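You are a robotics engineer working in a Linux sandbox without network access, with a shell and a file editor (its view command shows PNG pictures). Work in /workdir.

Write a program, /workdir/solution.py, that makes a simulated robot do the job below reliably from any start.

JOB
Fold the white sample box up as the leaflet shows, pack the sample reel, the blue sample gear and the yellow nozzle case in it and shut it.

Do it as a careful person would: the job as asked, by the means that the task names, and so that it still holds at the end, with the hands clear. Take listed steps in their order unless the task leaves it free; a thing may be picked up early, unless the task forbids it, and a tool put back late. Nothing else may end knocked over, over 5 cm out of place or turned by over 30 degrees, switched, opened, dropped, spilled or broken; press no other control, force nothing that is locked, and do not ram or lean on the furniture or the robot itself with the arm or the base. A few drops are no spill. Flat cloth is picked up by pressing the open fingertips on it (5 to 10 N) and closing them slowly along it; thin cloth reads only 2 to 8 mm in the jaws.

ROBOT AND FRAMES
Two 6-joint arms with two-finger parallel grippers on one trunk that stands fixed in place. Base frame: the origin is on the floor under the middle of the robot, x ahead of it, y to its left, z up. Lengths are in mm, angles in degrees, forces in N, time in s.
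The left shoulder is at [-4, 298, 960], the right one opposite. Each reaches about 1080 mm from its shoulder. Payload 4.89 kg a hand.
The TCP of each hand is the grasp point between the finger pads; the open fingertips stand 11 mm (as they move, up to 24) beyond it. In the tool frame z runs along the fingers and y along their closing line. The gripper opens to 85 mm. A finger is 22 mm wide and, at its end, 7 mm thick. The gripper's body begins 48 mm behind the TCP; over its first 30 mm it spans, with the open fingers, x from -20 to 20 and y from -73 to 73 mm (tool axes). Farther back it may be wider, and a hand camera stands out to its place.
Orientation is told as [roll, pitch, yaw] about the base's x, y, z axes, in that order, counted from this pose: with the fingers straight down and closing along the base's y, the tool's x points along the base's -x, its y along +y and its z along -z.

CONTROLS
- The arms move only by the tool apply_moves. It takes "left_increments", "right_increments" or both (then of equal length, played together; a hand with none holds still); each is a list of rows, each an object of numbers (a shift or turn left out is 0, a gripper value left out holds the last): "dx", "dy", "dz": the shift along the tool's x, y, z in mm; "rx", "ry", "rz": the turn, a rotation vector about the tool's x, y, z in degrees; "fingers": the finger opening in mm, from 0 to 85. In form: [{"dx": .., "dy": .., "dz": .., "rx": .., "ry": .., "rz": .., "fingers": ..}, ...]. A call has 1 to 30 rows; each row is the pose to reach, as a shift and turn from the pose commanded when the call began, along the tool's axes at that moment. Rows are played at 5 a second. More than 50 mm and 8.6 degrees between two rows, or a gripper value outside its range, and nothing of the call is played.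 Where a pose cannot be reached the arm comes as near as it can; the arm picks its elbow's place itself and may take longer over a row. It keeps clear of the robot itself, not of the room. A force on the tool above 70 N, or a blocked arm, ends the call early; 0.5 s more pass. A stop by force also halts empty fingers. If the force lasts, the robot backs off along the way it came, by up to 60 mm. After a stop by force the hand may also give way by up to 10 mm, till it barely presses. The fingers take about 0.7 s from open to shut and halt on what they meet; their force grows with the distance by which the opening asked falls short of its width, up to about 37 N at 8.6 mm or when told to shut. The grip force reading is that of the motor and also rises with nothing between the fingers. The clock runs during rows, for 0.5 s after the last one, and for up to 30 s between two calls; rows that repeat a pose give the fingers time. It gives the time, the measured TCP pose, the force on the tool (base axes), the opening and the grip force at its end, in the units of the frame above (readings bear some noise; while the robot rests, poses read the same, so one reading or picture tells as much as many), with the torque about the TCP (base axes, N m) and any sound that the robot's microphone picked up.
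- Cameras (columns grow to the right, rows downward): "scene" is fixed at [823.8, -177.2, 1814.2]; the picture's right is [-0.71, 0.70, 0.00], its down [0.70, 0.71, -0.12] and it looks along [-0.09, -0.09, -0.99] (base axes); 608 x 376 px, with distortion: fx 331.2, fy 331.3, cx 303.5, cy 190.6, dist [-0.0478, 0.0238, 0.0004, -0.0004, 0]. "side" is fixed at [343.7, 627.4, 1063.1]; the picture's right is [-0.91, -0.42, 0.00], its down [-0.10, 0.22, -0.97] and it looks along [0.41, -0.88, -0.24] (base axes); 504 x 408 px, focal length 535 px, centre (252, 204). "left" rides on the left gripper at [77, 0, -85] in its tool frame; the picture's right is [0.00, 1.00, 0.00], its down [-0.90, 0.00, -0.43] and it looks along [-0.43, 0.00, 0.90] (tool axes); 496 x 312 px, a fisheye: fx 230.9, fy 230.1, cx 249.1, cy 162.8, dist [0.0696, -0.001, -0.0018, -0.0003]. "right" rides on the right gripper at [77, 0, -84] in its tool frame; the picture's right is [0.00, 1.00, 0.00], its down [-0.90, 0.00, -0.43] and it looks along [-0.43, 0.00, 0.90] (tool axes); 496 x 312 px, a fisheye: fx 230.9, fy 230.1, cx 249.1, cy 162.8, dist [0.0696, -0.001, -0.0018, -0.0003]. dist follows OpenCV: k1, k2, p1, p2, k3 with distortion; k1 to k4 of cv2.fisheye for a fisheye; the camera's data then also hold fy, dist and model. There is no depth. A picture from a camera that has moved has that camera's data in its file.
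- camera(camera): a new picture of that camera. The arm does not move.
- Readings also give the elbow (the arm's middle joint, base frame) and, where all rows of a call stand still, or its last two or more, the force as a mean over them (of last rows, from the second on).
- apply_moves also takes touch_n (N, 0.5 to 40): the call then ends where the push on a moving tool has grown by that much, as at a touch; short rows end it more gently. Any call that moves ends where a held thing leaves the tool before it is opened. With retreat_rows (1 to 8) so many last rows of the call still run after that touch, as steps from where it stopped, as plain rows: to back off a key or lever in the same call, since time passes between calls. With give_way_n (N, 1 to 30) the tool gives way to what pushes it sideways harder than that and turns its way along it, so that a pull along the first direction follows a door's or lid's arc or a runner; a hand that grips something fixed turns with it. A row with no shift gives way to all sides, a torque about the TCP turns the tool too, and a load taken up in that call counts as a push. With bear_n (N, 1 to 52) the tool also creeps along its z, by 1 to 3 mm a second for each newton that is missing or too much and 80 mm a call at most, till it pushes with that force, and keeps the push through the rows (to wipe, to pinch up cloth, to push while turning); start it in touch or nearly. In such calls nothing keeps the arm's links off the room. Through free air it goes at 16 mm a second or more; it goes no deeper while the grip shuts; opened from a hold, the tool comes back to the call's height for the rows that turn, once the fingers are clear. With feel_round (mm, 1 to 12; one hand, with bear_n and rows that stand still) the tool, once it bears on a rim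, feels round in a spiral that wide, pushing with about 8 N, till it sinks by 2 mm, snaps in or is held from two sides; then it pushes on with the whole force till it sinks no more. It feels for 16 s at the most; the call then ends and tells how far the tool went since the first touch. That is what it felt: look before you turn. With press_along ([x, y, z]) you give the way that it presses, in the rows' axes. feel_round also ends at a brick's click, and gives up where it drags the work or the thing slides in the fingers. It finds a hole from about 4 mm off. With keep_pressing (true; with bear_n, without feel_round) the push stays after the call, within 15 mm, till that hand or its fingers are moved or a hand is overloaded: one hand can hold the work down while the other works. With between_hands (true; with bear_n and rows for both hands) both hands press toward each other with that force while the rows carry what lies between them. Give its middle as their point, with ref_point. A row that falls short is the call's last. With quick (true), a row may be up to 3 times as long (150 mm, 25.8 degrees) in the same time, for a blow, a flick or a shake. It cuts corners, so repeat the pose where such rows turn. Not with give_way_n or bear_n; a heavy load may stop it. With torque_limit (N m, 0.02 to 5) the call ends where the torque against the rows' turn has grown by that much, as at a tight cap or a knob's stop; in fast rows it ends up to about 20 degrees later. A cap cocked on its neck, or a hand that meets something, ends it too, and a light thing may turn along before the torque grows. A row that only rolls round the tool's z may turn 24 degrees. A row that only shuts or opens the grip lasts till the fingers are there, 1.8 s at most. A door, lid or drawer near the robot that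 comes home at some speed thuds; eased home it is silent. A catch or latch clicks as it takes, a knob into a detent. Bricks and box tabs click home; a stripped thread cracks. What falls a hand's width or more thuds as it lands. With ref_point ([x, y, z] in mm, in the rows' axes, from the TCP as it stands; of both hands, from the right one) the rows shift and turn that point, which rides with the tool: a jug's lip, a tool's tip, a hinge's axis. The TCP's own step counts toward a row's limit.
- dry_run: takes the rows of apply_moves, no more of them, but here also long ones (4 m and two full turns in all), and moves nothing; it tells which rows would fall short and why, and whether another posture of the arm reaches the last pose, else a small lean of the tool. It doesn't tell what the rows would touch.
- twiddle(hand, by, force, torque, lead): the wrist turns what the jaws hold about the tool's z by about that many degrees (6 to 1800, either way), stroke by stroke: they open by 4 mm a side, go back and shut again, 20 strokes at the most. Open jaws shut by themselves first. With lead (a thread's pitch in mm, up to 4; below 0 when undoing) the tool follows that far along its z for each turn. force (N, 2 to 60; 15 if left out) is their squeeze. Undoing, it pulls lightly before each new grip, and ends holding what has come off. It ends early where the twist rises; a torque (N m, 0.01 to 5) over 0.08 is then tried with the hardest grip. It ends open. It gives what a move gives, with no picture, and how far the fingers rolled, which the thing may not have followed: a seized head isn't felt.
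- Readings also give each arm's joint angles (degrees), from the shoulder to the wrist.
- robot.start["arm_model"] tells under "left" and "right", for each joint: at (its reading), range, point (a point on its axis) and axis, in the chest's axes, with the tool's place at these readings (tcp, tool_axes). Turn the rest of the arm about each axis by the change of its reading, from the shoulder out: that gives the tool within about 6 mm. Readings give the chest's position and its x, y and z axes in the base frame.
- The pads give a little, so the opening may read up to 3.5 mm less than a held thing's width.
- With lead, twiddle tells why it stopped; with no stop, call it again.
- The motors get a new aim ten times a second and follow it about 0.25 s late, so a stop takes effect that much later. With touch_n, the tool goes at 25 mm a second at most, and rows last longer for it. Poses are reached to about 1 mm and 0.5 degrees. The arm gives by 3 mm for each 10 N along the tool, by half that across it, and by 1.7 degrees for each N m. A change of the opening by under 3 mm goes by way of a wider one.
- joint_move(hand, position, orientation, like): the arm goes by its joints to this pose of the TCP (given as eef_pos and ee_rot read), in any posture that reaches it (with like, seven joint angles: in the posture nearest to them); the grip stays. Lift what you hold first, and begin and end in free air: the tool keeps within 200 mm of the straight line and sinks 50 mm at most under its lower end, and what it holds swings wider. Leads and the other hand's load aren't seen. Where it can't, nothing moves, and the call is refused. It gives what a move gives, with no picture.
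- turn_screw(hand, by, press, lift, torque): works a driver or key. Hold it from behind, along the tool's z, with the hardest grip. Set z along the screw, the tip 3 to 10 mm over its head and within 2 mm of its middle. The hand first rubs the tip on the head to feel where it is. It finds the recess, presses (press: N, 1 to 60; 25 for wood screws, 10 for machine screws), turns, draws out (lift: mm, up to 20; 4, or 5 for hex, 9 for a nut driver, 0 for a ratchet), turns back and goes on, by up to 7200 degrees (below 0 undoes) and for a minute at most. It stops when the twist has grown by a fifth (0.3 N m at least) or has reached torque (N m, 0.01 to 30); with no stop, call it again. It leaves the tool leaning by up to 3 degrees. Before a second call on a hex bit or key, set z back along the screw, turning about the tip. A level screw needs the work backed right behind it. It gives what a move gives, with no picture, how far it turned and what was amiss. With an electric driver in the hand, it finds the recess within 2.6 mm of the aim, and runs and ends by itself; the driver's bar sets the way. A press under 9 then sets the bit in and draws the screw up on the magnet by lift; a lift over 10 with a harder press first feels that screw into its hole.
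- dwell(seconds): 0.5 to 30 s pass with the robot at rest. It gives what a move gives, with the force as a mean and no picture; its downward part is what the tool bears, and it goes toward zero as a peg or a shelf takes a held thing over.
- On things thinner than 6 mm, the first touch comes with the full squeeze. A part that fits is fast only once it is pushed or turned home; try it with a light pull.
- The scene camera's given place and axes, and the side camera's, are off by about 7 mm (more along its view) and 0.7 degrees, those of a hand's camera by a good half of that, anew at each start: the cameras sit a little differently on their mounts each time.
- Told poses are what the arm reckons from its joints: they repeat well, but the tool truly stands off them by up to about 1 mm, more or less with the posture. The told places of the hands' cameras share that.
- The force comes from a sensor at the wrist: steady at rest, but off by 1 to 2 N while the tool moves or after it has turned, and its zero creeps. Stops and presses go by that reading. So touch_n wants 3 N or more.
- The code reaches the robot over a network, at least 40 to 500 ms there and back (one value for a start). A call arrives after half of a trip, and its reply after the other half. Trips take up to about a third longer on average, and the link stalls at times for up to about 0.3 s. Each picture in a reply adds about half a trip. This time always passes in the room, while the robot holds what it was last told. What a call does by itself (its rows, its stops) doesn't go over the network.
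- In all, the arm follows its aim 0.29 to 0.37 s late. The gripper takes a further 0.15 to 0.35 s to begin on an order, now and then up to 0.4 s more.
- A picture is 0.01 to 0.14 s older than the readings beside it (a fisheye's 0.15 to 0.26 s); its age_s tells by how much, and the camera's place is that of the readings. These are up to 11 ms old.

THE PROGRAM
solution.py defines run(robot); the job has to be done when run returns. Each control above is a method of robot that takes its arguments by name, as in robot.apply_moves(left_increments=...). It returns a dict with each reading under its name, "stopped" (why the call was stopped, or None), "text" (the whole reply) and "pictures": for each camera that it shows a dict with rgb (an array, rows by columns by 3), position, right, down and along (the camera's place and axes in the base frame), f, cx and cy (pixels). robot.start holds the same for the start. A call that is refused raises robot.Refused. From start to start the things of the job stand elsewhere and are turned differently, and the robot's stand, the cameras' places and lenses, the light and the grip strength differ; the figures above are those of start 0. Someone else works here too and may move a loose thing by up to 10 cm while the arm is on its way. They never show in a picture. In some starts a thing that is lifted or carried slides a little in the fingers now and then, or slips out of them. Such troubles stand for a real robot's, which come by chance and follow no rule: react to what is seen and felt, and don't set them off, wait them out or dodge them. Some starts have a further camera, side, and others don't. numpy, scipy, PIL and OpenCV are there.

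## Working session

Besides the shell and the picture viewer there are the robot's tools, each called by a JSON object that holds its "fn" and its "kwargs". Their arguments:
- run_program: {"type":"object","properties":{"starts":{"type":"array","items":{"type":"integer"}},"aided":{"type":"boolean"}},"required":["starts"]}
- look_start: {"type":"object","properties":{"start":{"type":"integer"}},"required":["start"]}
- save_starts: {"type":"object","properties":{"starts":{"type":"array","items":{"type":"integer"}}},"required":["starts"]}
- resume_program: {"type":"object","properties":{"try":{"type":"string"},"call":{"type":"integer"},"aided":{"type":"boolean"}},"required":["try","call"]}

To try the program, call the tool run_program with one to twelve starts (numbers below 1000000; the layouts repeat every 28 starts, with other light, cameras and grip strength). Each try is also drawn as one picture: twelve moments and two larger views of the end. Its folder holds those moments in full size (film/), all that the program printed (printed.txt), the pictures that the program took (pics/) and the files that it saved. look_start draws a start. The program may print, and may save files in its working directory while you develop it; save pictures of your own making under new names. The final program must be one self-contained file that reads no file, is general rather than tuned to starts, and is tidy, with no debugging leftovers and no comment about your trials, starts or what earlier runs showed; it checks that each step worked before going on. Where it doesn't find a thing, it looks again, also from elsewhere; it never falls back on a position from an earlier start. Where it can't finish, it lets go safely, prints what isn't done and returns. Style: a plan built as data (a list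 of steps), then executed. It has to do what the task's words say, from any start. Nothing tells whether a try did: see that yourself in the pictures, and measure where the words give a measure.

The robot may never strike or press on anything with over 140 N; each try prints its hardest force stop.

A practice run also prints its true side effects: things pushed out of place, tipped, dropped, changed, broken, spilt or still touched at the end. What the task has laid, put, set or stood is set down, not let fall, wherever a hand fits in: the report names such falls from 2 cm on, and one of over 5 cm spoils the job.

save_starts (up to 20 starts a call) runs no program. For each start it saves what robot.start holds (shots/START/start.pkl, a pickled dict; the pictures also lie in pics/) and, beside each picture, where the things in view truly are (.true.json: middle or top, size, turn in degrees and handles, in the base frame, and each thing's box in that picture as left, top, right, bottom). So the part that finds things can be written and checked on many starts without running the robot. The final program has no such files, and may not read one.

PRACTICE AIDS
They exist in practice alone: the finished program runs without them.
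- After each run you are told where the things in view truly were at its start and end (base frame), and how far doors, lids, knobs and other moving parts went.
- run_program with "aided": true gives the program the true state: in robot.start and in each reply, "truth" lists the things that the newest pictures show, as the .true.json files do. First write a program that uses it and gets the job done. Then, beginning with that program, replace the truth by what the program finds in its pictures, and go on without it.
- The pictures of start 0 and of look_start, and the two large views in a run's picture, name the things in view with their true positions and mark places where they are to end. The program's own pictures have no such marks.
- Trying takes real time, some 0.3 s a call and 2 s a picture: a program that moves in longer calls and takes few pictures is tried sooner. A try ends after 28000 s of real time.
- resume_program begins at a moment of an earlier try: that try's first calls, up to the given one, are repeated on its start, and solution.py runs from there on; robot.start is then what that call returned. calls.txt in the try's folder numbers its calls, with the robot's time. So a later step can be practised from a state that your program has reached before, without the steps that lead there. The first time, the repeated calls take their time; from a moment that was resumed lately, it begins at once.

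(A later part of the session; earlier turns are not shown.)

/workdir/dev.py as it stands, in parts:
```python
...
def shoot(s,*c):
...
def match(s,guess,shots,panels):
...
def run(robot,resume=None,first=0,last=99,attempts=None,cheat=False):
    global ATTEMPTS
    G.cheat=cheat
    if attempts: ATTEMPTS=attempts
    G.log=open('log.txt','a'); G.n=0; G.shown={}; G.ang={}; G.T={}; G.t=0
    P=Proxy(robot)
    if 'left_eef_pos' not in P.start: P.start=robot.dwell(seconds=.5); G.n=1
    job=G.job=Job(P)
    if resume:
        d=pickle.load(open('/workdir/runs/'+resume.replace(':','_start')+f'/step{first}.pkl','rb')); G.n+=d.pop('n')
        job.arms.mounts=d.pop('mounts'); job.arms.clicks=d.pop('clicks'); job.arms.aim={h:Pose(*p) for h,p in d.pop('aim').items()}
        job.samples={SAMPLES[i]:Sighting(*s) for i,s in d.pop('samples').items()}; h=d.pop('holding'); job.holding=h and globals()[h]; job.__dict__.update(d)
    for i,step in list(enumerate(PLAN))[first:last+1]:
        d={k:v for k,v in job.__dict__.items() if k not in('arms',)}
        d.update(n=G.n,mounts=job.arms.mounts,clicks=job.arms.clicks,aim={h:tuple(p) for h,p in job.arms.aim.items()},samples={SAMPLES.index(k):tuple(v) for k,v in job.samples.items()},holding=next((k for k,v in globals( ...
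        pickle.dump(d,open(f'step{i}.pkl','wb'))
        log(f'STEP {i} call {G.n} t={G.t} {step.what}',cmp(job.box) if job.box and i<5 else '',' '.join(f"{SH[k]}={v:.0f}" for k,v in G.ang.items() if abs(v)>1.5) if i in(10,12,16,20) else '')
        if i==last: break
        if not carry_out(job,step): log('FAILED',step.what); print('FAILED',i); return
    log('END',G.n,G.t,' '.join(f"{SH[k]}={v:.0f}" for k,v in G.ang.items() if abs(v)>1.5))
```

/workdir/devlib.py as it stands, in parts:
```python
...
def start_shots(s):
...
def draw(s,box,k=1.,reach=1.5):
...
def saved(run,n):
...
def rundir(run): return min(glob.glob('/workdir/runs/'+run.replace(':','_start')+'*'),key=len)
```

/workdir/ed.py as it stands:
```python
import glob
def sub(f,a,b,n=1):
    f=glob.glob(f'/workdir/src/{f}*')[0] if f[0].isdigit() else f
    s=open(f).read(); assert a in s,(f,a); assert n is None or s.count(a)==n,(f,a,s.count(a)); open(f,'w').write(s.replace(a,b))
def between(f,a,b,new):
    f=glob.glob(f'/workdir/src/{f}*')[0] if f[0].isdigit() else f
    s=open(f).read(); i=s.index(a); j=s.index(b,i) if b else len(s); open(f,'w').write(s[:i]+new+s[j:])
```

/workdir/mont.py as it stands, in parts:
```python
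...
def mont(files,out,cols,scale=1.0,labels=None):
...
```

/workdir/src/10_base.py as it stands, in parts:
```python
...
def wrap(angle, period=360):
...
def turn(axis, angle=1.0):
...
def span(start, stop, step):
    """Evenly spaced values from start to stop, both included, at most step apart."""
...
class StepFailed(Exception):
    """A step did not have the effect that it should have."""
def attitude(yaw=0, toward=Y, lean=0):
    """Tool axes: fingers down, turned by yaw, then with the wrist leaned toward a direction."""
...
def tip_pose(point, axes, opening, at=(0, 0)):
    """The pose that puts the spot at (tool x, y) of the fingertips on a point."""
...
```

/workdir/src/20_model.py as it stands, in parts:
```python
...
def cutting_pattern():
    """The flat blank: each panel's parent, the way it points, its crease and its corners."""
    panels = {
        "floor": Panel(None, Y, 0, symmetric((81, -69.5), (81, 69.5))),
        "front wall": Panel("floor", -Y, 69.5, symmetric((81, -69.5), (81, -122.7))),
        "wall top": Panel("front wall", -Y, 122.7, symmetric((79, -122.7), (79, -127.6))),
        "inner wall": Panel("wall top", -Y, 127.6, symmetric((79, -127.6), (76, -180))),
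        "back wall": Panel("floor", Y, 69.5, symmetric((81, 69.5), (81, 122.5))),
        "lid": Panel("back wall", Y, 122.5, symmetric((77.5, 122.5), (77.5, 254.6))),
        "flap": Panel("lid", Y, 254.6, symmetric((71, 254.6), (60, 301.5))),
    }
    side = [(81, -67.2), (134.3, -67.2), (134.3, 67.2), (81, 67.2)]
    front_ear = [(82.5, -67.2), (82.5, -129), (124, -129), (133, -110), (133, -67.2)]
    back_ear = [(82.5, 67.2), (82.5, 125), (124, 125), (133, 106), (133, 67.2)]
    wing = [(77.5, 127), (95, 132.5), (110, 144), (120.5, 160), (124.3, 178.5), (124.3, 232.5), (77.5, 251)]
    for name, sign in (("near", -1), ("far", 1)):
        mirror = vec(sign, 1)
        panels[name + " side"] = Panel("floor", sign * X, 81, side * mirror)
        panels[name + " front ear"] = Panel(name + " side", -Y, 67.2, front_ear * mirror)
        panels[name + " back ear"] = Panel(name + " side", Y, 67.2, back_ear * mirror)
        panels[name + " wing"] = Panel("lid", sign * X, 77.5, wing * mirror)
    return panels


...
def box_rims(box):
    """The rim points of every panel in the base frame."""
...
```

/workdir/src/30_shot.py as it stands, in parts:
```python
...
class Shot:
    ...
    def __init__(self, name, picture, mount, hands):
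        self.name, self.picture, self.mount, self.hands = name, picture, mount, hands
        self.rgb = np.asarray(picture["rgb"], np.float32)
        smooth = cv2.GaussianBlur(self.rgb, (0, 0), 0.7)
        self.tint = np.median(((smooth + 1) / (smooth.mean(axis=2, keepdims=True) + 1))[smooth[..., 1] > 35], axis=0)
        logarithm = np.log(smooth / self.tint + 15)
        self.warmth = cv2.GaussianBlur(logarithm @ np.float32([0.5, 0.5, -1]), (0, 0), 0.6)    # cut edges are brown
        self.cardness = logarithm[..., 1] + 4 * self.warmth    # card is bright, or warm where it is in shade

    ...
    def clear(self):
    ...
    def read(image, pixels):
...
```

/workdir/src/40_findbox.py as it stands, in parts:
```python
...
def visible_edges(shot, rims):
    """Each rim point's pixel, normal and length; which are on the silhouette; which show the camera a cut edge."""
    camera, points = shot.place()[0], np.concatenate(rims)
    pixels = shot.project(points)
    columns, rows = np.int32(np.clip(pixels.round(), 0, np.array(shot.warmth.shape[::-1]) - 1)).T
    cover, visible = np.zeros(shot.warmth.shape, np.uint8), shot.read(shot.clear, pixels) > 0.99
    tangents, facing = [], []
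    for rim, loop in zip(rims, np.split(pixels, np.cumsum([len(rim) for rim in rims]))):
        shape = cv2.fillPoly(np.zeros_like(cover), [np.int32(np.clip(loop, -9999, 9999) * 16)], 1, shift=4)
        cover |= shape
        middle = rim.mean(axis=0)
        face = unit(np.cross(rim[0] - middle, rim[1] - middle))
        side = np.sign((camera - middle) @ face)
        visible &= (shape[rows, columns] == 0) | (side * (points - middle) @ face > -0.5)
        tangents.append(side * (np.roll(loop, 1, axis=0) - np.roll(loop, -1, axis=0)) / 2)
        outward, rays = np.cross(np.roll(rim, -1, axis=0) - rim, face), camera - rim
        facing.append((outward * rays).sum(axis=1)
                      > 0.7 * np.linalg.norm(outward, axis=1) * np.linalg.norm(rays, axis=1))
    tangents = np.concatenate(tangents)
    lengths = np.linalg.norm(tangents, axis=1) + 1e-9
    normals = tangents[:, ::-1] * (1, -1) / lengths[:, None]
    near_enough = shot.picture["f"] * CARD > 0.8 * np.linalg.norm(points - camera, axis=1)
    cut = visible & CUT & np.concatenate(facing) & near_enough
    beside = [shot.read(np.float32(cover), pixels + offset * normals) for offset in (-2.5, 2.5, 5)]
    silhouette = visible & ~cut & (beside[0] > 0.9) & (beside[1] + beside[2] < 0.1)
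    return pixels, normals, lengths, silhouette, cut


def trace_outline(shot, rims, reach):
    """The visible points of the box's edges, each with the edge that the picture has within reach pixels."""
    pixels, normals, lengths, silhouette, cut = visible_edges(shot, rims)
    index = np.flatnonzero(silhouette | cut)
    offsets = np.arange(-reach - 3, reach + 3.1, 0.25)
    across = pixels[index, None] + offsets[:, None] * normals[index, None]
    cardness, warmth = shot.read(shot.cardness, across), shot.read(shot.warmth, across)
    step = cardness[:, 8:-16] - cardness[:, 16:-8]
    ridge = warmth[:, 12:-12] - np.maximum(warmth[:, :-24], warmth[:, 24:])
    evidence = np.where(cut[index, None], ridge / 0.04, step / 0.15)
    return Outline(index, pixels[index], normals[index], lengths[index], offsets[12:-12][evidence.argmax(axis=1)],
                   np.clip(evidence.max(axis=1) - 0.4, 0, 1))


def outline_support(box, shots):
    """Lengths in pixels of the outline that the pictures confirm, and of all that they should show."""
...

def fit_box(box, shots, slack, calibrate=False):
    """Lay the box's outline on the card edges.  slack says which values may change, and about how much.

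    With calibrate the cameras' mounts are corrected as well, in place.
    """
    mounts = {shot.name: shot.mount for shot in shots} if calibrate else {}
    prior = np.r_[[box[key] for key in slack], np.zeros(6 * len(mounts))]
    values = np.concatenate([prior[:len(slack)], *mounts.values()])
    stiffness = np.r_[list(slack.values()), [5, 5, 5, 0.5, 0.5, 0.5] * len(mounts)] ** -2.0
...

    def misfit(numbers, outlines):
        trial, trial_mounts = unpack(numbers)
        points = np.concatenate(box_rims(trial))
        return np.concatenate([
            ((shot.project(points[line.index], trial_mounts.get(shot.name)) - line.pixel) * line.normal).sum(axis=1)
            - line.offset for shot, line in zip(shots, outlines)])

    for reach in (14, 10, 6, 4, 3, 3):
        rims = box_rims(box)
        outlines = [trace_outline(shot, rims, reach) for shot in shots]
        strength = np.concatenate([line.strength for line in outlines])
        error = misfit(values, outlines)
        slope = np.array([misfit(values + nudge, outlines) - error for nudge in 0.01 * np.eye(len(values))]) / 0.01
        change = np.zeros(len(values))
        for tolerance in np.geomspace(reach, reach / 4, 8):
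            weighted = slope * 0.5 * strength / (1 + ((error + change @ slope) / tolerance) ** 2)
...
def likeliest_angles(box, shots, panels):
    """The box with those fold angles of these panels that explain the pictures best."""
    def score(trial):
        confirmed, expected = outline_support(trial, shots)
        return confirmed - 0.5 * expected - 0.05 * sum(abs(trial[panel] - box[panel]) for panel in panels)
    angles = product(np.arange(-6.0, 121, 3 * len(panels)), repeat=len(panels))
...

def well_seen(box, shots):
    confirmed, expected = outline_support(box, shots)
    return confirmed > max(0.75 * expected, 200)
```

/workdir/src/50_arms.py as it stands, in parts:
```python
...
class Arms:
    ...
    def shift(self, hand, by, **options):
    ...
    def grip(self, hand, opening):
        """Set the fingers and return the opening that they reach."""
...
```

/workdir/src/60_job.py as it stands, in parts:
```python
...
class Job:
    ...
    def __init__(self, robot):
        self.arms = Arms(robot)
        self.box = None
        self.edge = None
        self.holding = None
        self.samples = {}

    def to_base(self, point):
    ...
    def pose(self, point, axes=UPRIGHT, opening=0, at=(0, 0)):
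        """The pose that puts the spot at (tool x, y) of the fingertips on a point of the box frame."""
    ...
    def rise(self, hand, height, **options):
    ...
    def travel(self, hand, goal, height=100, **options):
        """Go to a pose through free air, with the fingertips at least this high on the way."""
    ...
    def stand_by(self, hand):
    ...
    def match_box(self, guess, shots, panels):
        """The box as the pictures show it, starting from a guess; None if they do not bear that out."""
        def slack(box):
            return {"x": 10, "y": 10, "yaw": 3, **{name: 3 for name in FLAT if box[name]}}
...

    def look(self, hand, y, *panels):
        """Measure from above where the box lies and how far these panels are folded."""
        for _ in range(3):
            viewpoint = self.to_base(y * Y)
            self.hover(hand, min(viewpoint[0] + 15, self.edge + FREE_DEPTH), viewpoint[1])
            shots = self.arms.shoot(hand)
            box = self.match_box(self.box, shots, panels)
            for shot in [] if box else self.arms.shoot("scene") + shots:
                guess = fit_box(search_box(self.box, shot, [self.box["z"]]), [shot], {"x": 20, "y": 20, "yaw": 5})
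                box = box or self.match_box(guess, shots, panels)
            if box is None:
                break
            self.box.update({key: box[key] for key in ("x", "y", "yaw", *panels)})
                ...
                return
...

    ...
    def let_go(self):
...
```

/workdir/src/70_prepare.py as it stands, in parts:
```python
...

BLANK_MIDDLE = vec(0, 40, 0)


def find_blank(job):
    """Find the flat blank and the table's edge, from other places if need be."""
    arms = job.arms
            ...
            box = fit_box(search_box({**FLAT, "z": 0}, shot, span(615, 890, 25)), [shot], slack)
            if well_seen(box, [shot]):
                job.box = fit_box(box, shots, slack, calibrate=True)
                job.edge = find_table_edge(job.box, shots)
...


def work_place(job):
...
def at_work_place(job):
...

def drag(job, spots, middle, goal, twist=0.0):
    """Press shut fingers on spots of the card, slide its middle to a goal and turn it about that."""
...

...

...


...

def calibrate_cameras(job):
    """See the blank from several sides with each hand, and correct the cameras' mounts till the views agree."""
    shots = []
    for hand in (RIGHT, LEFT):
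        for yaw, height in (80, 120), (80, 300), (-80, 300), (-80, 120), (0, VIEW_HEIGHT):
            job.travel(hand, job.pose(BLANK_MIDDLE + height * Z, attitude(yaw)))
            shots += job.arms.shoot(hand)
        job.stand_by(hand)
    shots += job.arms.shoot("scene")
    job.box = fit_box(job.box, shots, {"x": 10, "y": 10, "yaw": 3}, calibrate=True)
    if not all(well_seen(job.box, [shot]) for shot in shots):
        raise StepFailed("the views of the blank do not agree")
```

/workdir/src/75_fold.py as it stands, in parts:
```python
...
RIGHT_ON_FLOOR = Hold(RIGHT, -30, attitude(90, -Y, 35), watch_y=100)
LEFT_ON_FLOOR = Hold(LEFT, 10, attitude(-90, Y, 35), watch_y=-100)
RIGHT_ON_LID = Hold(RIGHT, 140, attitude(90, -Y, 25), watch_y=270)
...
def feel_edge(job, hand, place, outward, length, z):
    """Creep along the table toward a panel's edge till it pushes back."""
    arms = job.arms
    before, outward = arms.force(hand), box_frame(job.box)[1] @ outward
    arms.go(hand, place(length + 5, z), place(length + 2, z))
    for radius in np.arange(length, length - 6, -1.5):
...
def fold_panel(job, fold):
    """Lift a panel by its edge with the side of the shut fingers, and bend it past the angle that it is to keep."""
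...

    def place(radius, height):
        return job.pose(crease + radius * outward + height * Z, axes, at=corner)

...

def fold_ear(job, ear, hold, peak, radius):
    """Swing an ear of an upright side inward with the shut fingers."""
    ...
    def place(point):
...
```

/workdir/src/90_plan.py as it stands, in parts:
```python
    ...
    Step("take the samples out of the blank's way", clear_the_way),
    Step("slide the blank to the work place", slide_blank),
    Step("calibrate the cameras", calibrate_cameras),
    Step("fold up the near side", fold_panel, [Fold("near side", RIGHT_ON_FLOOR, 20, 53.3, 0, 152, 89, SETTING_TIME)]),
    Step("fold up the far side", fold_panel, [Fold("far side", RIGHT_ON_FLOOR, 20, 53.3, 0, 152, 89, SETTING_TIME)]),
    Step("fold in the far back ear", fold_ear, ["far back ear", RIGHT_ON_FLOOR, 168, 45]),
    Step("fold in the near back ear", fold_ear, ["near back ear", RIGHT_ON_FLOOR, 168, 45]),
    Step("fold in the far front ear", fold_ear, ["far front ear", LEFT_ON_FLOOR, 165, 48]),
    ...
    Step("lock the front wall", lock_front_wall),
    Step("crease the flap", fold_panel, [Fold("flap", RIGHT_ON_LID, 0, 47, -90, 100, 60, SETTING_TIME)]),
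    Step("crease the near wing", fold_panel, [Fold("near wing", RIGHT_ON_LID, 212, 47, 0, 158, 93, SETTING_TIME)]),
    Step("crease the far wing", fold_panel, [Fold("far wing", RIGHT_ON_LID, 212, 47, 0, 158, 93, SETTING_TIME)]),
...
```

View /workdir/v/a.png

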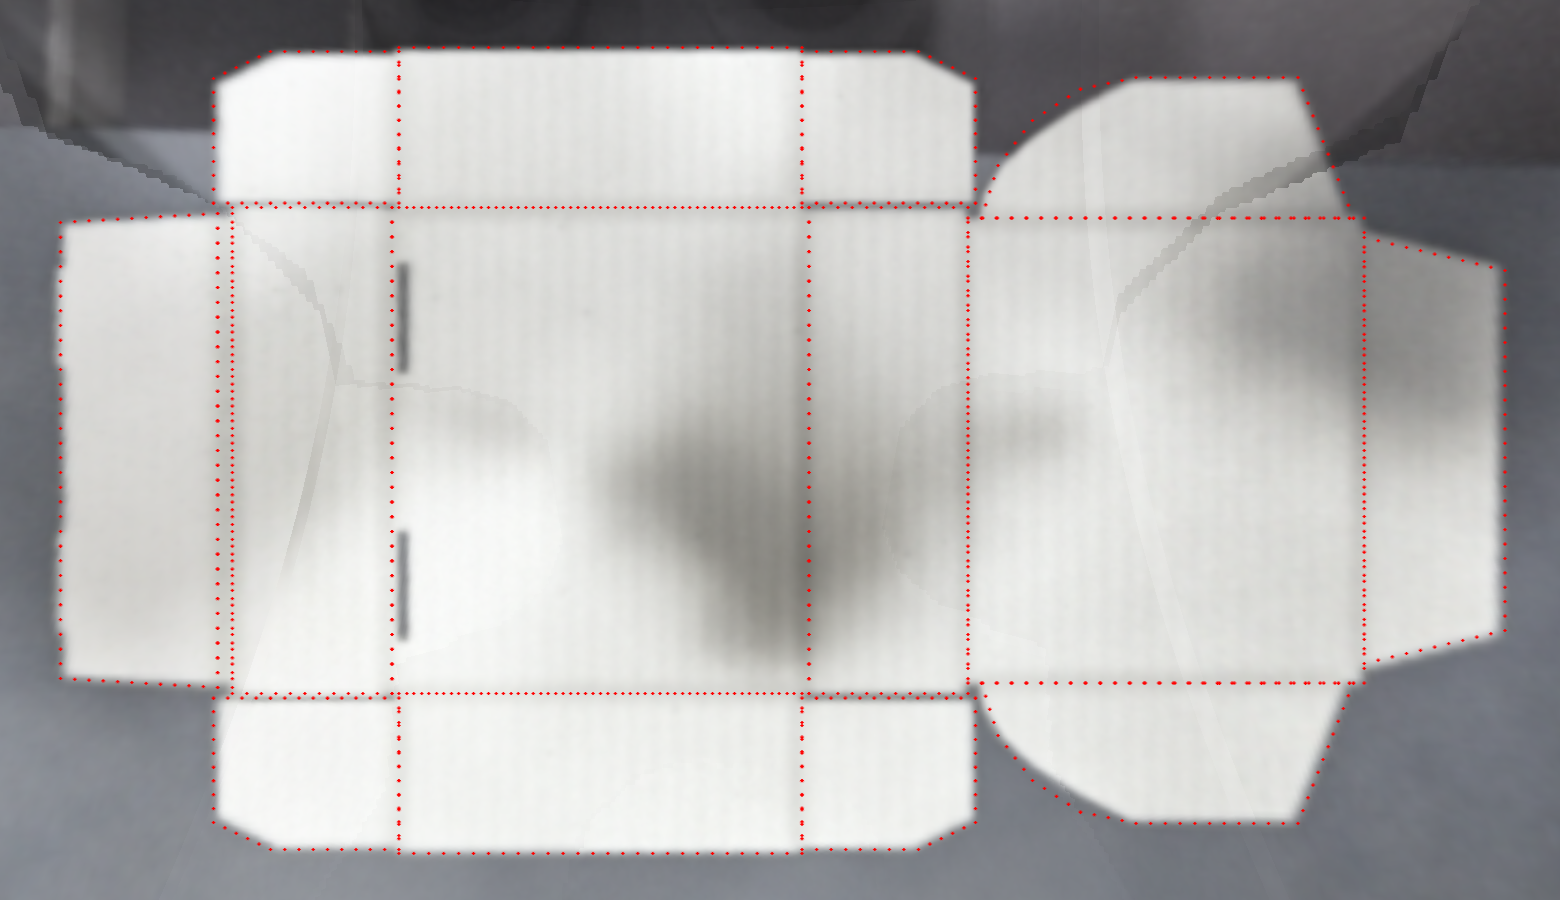

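```bash
cd /workdir; python - <<'E'
from ed import *
between('30','        logarithm =','\n    def place','''        balanced = smooth / self.tint
        self.brightness = balanced[..., 1] + 15
        self.warmth = cv2.GaussianBlur(balanced @ np.float32([0.5, 0.5, -1]), (0, 0), 0.6)
''')
between('40','    cardness, warmth = shot','    return Outline','''    brightness, warmth = shot.read(shot.brightness, across), shot.read(shot.warmth, across)
    cardness = brightness + 3 * warmth    # card is bright, or warm where it is in shade
    step = cardness[:, 8:-16] - cardness[:, 16:-8]
    ridge = warmth[:, 12:-12] - np.maximum(warmth[:, :-24], warmth[:, 24:])    # cut edges are brown
    evidence = np.where(cut[index, None], ridge / 0.035, step / 0.15) / (brightness.mean(axis=1, keepdims=True) + 1)
''')
sub('20','[(77.5, 127), (95, 132.5), (110, 144), (120.5, 160), (124.3, 178.5), (124.3, 232.5), (77.5, 251)]','[(77.5, 128), (91, 133), (99.5, 140), (110, 153.5), (123, 178.5), (123, 232.5), (77.5, 249.5)]')
sub('90','212, 47,','212, 45.5,',2)
E
cat >> t10.py <<'E'
r=np.zeros(len(P)); n=np.zeros(len(P))
for s in S:
    if s.place()[0][2]>1100: continue
    R=box_rims(box); ol=trace_outline(s,R,3); d=np.linalg.norm(np.concatenate(R)[ol.index]-s.place()[0],axis=1)
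    r[ol.index]+=ol.offset*d/230; n[ol.index]+=1
i=0
for name,pn in PANELS.items():
    c=np.array(pn.corners,float); out=[]
    for a,b in zip(c,np.roll(c,-1,0)):
        m=int(np.linalg.norm(b-a)/5)+1
        if n[i:i+m].sum()>m: out.append(f"{((a+b)/2).round().astype(int).tolist()}:{r[i:i+m].sum()/n[i:i+m].sum():+.1f}")
        i+=m
    if out: print(name,*out)
E
sed -i '/^for n in T:/,+2d' t10.py; python t9.py 032:12 55 89 | head -11;  python t10.py 032:12 55 89
```

```text
[np.float64(-1.48), np.float64(-0.13), np.float64(-0.82), np.float64(-0.33)] {'left': array([-0.09, -1.06,  0.67, -0.54, -0.03,  0.13]), 'right': array([ 2.95, -1.25, -6.69, -0.42,  0.08, -0.11])}
right [542.  35. 973.] [ 0.12 -0.4  -0.08 -0.01] 0.06 0.63
right [ 544.   34. 1154.] [ 0.23 -0.6   0.53  0.09] 0.21 0.6
right [ 545.  194. 1154.] [-0.25  0.5   0.56 -0.07] 0.17 0.49
right [546. 194. 973.] [ 0.16  0.32  0.18 -0.13] 0.2 0.57
right [ 477.  115. 1048.] [ 0.15  0.28 -0.26  0.06] 0.05 0.61
left [547.  36. 968.] [-0.1   0.1   0.07  0.03] 0.11 0.57
left [ 547.   37. 1147.] [-0.19  0.05  0.09  0.1 ] 0.15 0.68
left [ 543.  189. 1147.] [-0.55 -0.19  0.13 -0.06] 0.1 0.5
left [542. 190. 967.] [ 0.03 -0.28  0.15 -0.11] 0.21 0.51
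left [ 480.  111. 1041.] [ 0.01  0.04 -0.34  0.07] 0.04 0.59
wall top [-79, -125]:-0.8
inner wall [78, -154]:+0.1 [0, -180]:+0.0 [-78, -154]:-0.3
flap [66, 278]:+1.7 [0, 302]:-0.8 [-66, 278]:+1.8
near side [-134, 0]:-0.1
near front ear [-103, -129]:-1.1 [-128, -120]:-1.3 [-133, -89]:-0.0
near back ear [-103, 125]:+0.6 [-128, 116]:-0.7 [-133, 87]:-0.2
near wing [-95, 136]:+0.9 [-105, 147]:+0.6 [-116, 166]:+0.8 [-123, 206]:+0.7 [-100, 241]:+0.4
far side [134, 0]:+0.1
far front ear [103, -129]:-0.8 [128, -120]:-1.2 [133, -89]:-0.1
far back ear [103, 125]:+0.4 [128, 116]:-0.4 [133, 87]:+0.1
far wing [95, 136]:+1.3 [105, 147]:+1.1 [116, 166]:+1.0 [123, 206]:+0.8 [100, 241]:+0.3
```

```bash
cd /workdir; python - <<'E'
from ed import *
sub('20','[(77.5, 128), (91, 133), (99.5, 140), (110, 153.5), (123, 178.5), (123, 232.5), (77.5, 249.5)]','[(77.5, 127.5), (91, 132), (100, 139), (111, 153), (123.5, 178.5), (123.5, 232.5), (77.5, 250)]')
sub('90','212, 45.5,','212, 46,',2)
sub('20','(71, 254.6), (60, 301.5)','(72.5, 254.6), (62, 301)')
sub('20','(82.5, -129), (124, -129), (133, -110)','(82.5, -128), (123, -128), (133, -108)')
sub('20','(82.5, 125), (124, 125), (133, 106)','(82.5, 125.5), (123, 125.5), (133, 105.5)')
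sub('90','0, 47, -90','0, 46.5, -90')
E
cat > t8.py <<'E'
from devlib import *
# t8 run a b  looks... : recalibrate from shots a..b then match
run=sys.argv[1]; job=Job.__new__(Job); ns=[int(f[-8:-4]) for f in sorted(glob.glob(rundir(run)+'/shot*.pkl'))]; a,b=int(sys.argv[2]),int(sys.argv[3])
D=[saved(run,n) for n in ns if a<n<=b]; S=[s for d in D for s in d['shots'] if s.name!='scene']
M={h:np.zeros(6) for h in HANDS}
for s in S: s.mount=M[s.name]
z=fit_box(D[-1]['box'],S,{'x':10,'y':10,'yaw':3},True)['z']; ims=[]
for a in sys.argv[4:]:
    n,*P=a.split(','); d=saved(run,n.rstrip('v')); t=d['true']; t0=time.time(); g={**d['box'],'z':z}
    for s in d['shots']: s.mount=M[s.name]
    import devlib; devlib.well_seen=lambda *a:True
    b=job.match_box(g,d['shots'],P); c,e=outline_support(b,d['shots'])
    print(n,round(c/e,2),round(e),[round(float(b[k]-t[k]),1) for k in('x','y','yaw')],[(round(b[k]),t[k]) for k in P])
    if n[-1]=='v': ims.append(draw(d['shots'][0],b,1.5))
if ims: mont(ims,'v/a.png',2,1,['']*len(ims))
E
python t8.py 032:12 55 89 94 100 "115,near side" "127v,far side" "134,far back ear" "141,near back ear" 149v;  grep -n 'STEP [34]' runs/031_start27/log.txt
```

```text
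94 1.0 814 [-1.8, -0.0, -0.2] []
100 1.0 766 [-2.0, -0.1, -0.0] []
115 0.91 881 [-2.5, -0.0, -0.2] [(91, 89.4)]
127v 0.9 867 [-2.2, -0.6, -0.2] [(91, 89.4)]
134 0.9 1135 [-5.4, -0.8, -0.9] [(84, 83.1)]
141 0.88 951 [-2.1, -0.9, -0.1] [(85, 86.8)]
149v 0.65 717 [-1.8, -0.0, -0.1] []
59:STEP 3 call 50 t=91.0 calibrate the cameras err x+0.0 y+0.0 z+2.6 yaw+0.0  
83:STEP 4 call 84 t=152.1 fold up the near side err x+0.8 y+0.3 z+2.6 yaw+0.2  
```

View /workdir/v/a.png

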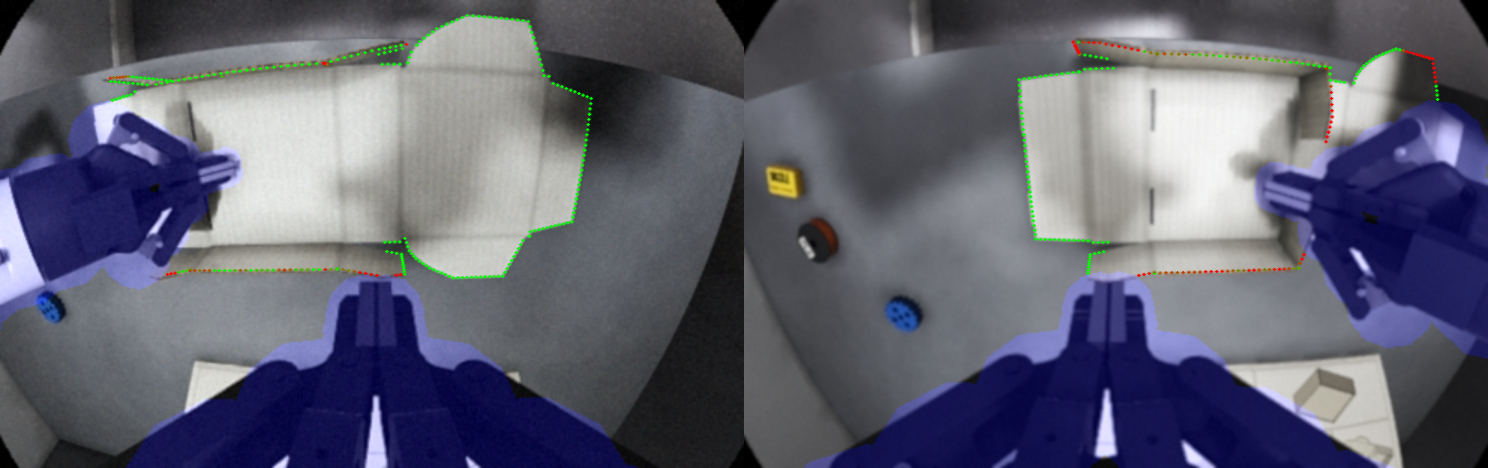

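```bash
cd /workdir; cat > t11.py <<'E'
from devlib import *
ims=[];L=[]
E=[602,503,553,597,502,454,451,500,451,552,406,504,456,502,549,553,451,603,406,405,602,548,405,403,603,401,451,553]
for s in range(28):
    S,T=start_shots(s); b=T['white sample box']; lf=T.get('leaflet') or next((t for n,t in T.items() if 'leaflet' in n),{})
    ims.append(cv2.resize(np.uint8(S['left'].rgb[:,:,::-1]),None,fx=.45,fy=.45,interpolation=cv2.INTER_AREA)); L.append(str(s))
    print(s,E[s],int(b['centre'][0]-E[s]),int(b['centre'][1]),int(b['yaw']),'leaf',lf and (int(lf['centre'][0]-E[s]),int(lf['centre'][1])),end=' | ')
mont(ims,'v/a.png',7,1,L)
E
python t11.py
```

```text
0 602 152 -116 -15 leaf {} | 1 503 114 -129 -1 leaf {} | 2 553 214 -145 14 leaf {} | 3 597 154 -21 0 leaf {} | 4 502 213 -31 0 leaf {} | 5 454 144 -60 -29 leaf {} | 6 451 206 -94 -17 leaf {} | 7 500 138 -203 5 leaf {} | 8 451 171 62 -163 leaf {} | 9 552 179 -24 38 leaf {} | 10 406 123 -54 -26 leaf {} | 11 504 186 -83 25 leaf {} | 12 456 186 -18 4 leaf {} | 13 502 214 22 -25 leaf {} | 14 549 213 -26 -2 leaf {} | 15 553 174 -42 -16 leaf {} | 16 451 136 29 -12 leaf {} | 17 603 237 -56 13 leaf {} | 18 406 189 -104 5 leaf (450, -19) | 19 405 174 38 7 leaf {} | 20 602 149 -145 -39 leaf {} | 21 548 253 49 165 leaf {} | 22 405 192 -5 -31 leaf {} | 23 403 273 -134 18 leaf {} | 24 603 191 -13 -27 leaf {} | 25 401 164 -65 1 leaf {} | 26 451 276 52 16 leaf {} | 27 553 172 -83 4 leaf {} | 
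```

View /workdir/v/a.png

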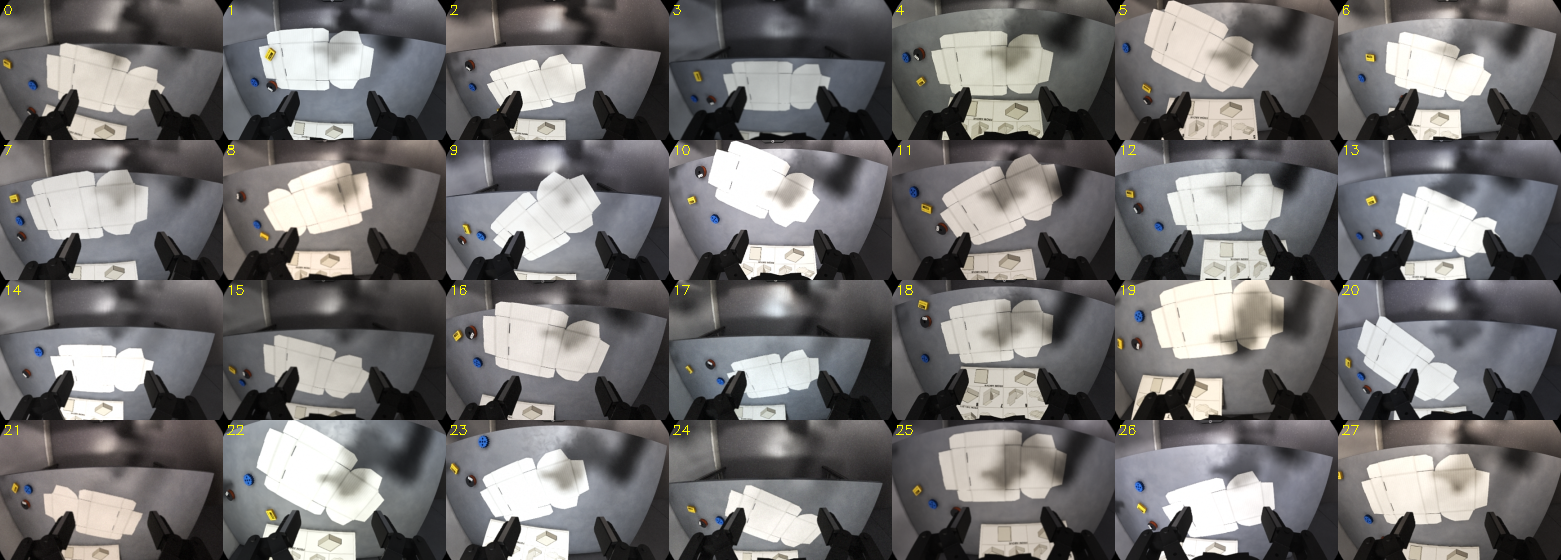

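```bash
cd /workdir
python - <<'E'
from ed import *
between('70','def drag(',None,'''def calibrate_cameras(job):
    """Feel how high the table is, then see the blank from several sides with each hand and correct the
    cameras' mounts till the views agree."""
    arms, shots = job.arms, []
    find_blank(job)
    job.travel(RIGHT, job.pose(70 * Z))
    if not arms.shift(RIGHT, -95 * Z, step=4, touch_n=3):
        raise StepFailed("the fingers did not reach the card")
    job.box["z"] += job.tip(RIGHT)[2] - CARD
    x, y, z = np.minimum(job.to_base(BLANK_MIDDLE), (EASY_X, np.inf, np.inf))
    for hand in (RIGHT, LEFT):
        for yaw, height in (80, 130), (80, 250), (-80, 250), (-80, 130), (0, VIEW_HEIGHT):
            job.travel(hand, tip_pose(vec(x, y, z + height), attitude(yaw), 0))
            shots += arms.shoot(hand)
        job.stand_by(hand)
    job.box = fit_box(job.box, shots + arms.shoot("scene"), {"x": 10, "y": 10, "yaw": 3}, calibrate=True)
    if not all(well_seen(job.box, [shot], 0.85) for shot in shots):
        raise StepFailed("the views of the blank do not agree")


def slide_by_side(job):
    """Pinch an upright side, slide the box to the work place and turn it there."""
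    arms, box = job.arms, job.box
    twist = -wrap(box["yaw"])
    handle, axes = HALF_WIDTH * (-X if box["near side"] else X), attitude(np.copysign(90, twist))
    job.travel(LEFT, job.pose(handle + 70 * Z, axes, 36))
    if arms.go(LEFT, job.pose(handle + 25 * Z, axes, 36), step=5, touch_n=4):
        raise StepFailed("the fingers do not get astride the side")
    arms.grip(LEFT, 0)
    middle = work_place(job) + BLANK_MIDDLE
    pivot = middle - 20 * X * (abs(twist) > 50)
    path = []
    for place, yaw in [(pivot, yaw) for yaw in span(-twist, 0, 7)] + [(middle, 0)]:
        box.update(zip("xy", place - turn(Z, yaw) @ BLANK_MIDDLE), yaw=yaw)
        path.append(job.pose(handle + 24 * Z, axes))
    arms.go(LEFT, *path, step=20)
    arms.grip(LEFT, 36)
    job.rise(LEFT, 100)


def bring_to_work_place(job):
    job.stand_by(OTHER[job.holding.hand] if job.holding else RIGHT)
    job.let_go()
    for _ in range(4):
        job.look(LEFT, BLANK_MIDDLE[1])
        if at_work_place(job):
            return
        slide_by_side(job)
    raise StepFailed("the box does not follow the fingers")


''')
sub('70','''    arms = job.arms
    slack =''','''    arms = job.arms
    arms.mounts.clear()
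    slack =''')
sub('70','well_seen(box, [shot]):\n                job','well_seen(box, [shot], 0.75):\n                job')
sub('70','BLANK_MIDDLE = vec(0, 40, 0)','BLANK_MIDDLE = vec(0, 40, 0)\nEASY_X = 700                         # up to here the raised hands reach with any yaw')
sub('40','''def well_seen(box, shots):
    confirmed, expected = outline_support(box, shots)
    return confirmed > max(0.75 * expected, 200)''','''def well_seen(box, shots, share):
    confirmed, expected = outline_support(box, shots)
    return confirmed > max(share * expected, 200)''')
sub('40','silhouette = visible & ~cut & (','silhouette = visible & (')
sub('40','''    evidence = np.where(cut[index, None], ridge / 0.035, step / 0.15) / (brightness.mean(axis=1, keepdims=True) + 1)
''','''    evidence = np.maximum(cut[index, None] * ridge / 0.03, silhouette[index, None] * step / 0.15)
    evidence /= brightness.mean(axis=1, keepdims=True) + 1
''')
sub('40','def fit_box(box, shots, slack, calibrate=False):','def fit_box(box, shots, slack, calibrate=False, first_reach=14):')
sub('40','for reach in (14, 10, 6, 4, 3, 3):','for reach in np.geomspace(first_reach, 2.5, 6):')
sub('40','''def fit_box(''','''def agreement(box, shots):
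    confirmed, expected = outline_support(box, shots)
    return confirmed - 0.5 * expected


def fit_box(''')
sub('40','''        confirmed, expected = outline_support(trial, shots)
        return confirmed - 0.5 * expected - 0.05''','''        return agreement(trial, shots) - 0.05''')
between('60','        def slack(box):','\n    def look','''        def refined(box):
            slack = {"x": 10, "y": 10, "yaw": 3, **{name: 3 for name in FLAT if box[name]}}
            return max((fit_box(box, shots, slack, first_reach=reach) for reach in (3, 6, 14)),
                       key=lambda fit: agreement(fit, shots))
        box = refined(guess)
        if panels:
            box = likeliest_angles(box, shots, panels)
            box = refined({**guess, **{key: box[key] for key in ("x", "y", "yaw", *panels)}})
        return box if well_seen(box, shots, 0.6) else None
''')
sub('75','''def fold_ear(''','''def fold_side(job):
    """Fold up a side that still lies flat, the one toward the robot first."""
    reversed_ = abs(wrap(job.box["yaw"])) > 90
    side = next(side for side in ("near side", "far side")[::-1 if reversed_ else 1] if side not in job.folded)
    hold, along, yaw = (RIGHT_ON_FLOOR_REVERSED, -20, 180) if reversed_ else (RIGHT_ON_FLOOR, 20, 0)
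    fold_panel(job, Fold(side, hold, along, 53.3, yaw, 152, 89, SETTING_TIME))
    job.folded.add(side)


def fold_ear(''')
sub('75','LEFT_ON_FLOOR = ','RIGHT_ON_FLOOR_REVERSED = Hold(RIGHT, 30, attitude(-90, Y, 35), watch_y=-100)\nLEFT_ON_FLOOR = ')
sub('60','        self.samples = {}','        self.folded = set()\n        self.samples = {}')
between('90','    Step("slide the blank','    Step("fold in the far back','''    Step("calibrate the cameras", calibrate_cameras),
    Step("fold up the first side", fold_side),
    Step("bring the box to the work place", bring_to_work_place),
    Step("fold up the second side", fold_side),
''')
E
sed -i 's/i in(10,12,16,20)/i in(11,13,17,21)/' dev.py
python t8.py 032:12 55 89 94 100 "115,near side" "127v,far side" "134,far back ear" "141,near back ear" 149v;  python t8.py 031:27 50 84 "122,far side" "132,far back ear" "139,near back ear" 153 "160,far front ear" "167,near front ear" "180,inner wall" "196,front wall,inner wall" "239,front wall" "263,flap" "289,far wing" "313,back wall"; ./mk attempts=1
```

```text
94 1.0 811 [-1.8, -0.0, -0.2] []
100 1.0 766 [-2.0, -0.1, -0.0] []
115 0.91 888 [-2.5, -0.1, -0.2] [(91, 89.4)]
127v 0.81 1106 [-3.3, -0.6, -0.5] [(115, 89.4)]
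134 0.93 1134 [-5.3, -0.8, -0.8] [(84, 83.1)]
141 0.94 951 [-2.2, -0.9, -0.1] [(85, 86.8)]
149v 0.86 710 [-1.8, -0.1, -0.1] []
122 0.81 1025 [0.5, -1.0, 0.1] [(111, 88.1)]
132 0.9 726 [0.4, -0.3, -0.1] [(90, 90.3)]
139 0.9 781 [0.8, -0.4, -0.1] [(88, 87.9)]
153 0.88 594 [1.0, 0.6, 0.0] []
160 0.9 666 [0.4, 1.2, 0.0] [(82, 84.0)]
167 0.86 718 [0.2, 1.0, 0.1] [(83, 84.6)]
180 0.86 691 [0.2, 1.1, 0.1] [(46, 43.4)]
196 0.8 977 [0.9, 1.8, 0.3] [(37, 44.9), (59, 44.3)]
239 0.95 1063 [-0.2, 0.1, -0.2] [(89, 89.5)]
263 0.93 519 [-0.3, -1.0, -0.1] [(62, 60.5)]
289 0.93 479 [-0.6, -1.2, 0.1] [(108, 92.2)]
313 0.95 979 [0.3, 0.6, -0.1] [(39, 39.2)]
```

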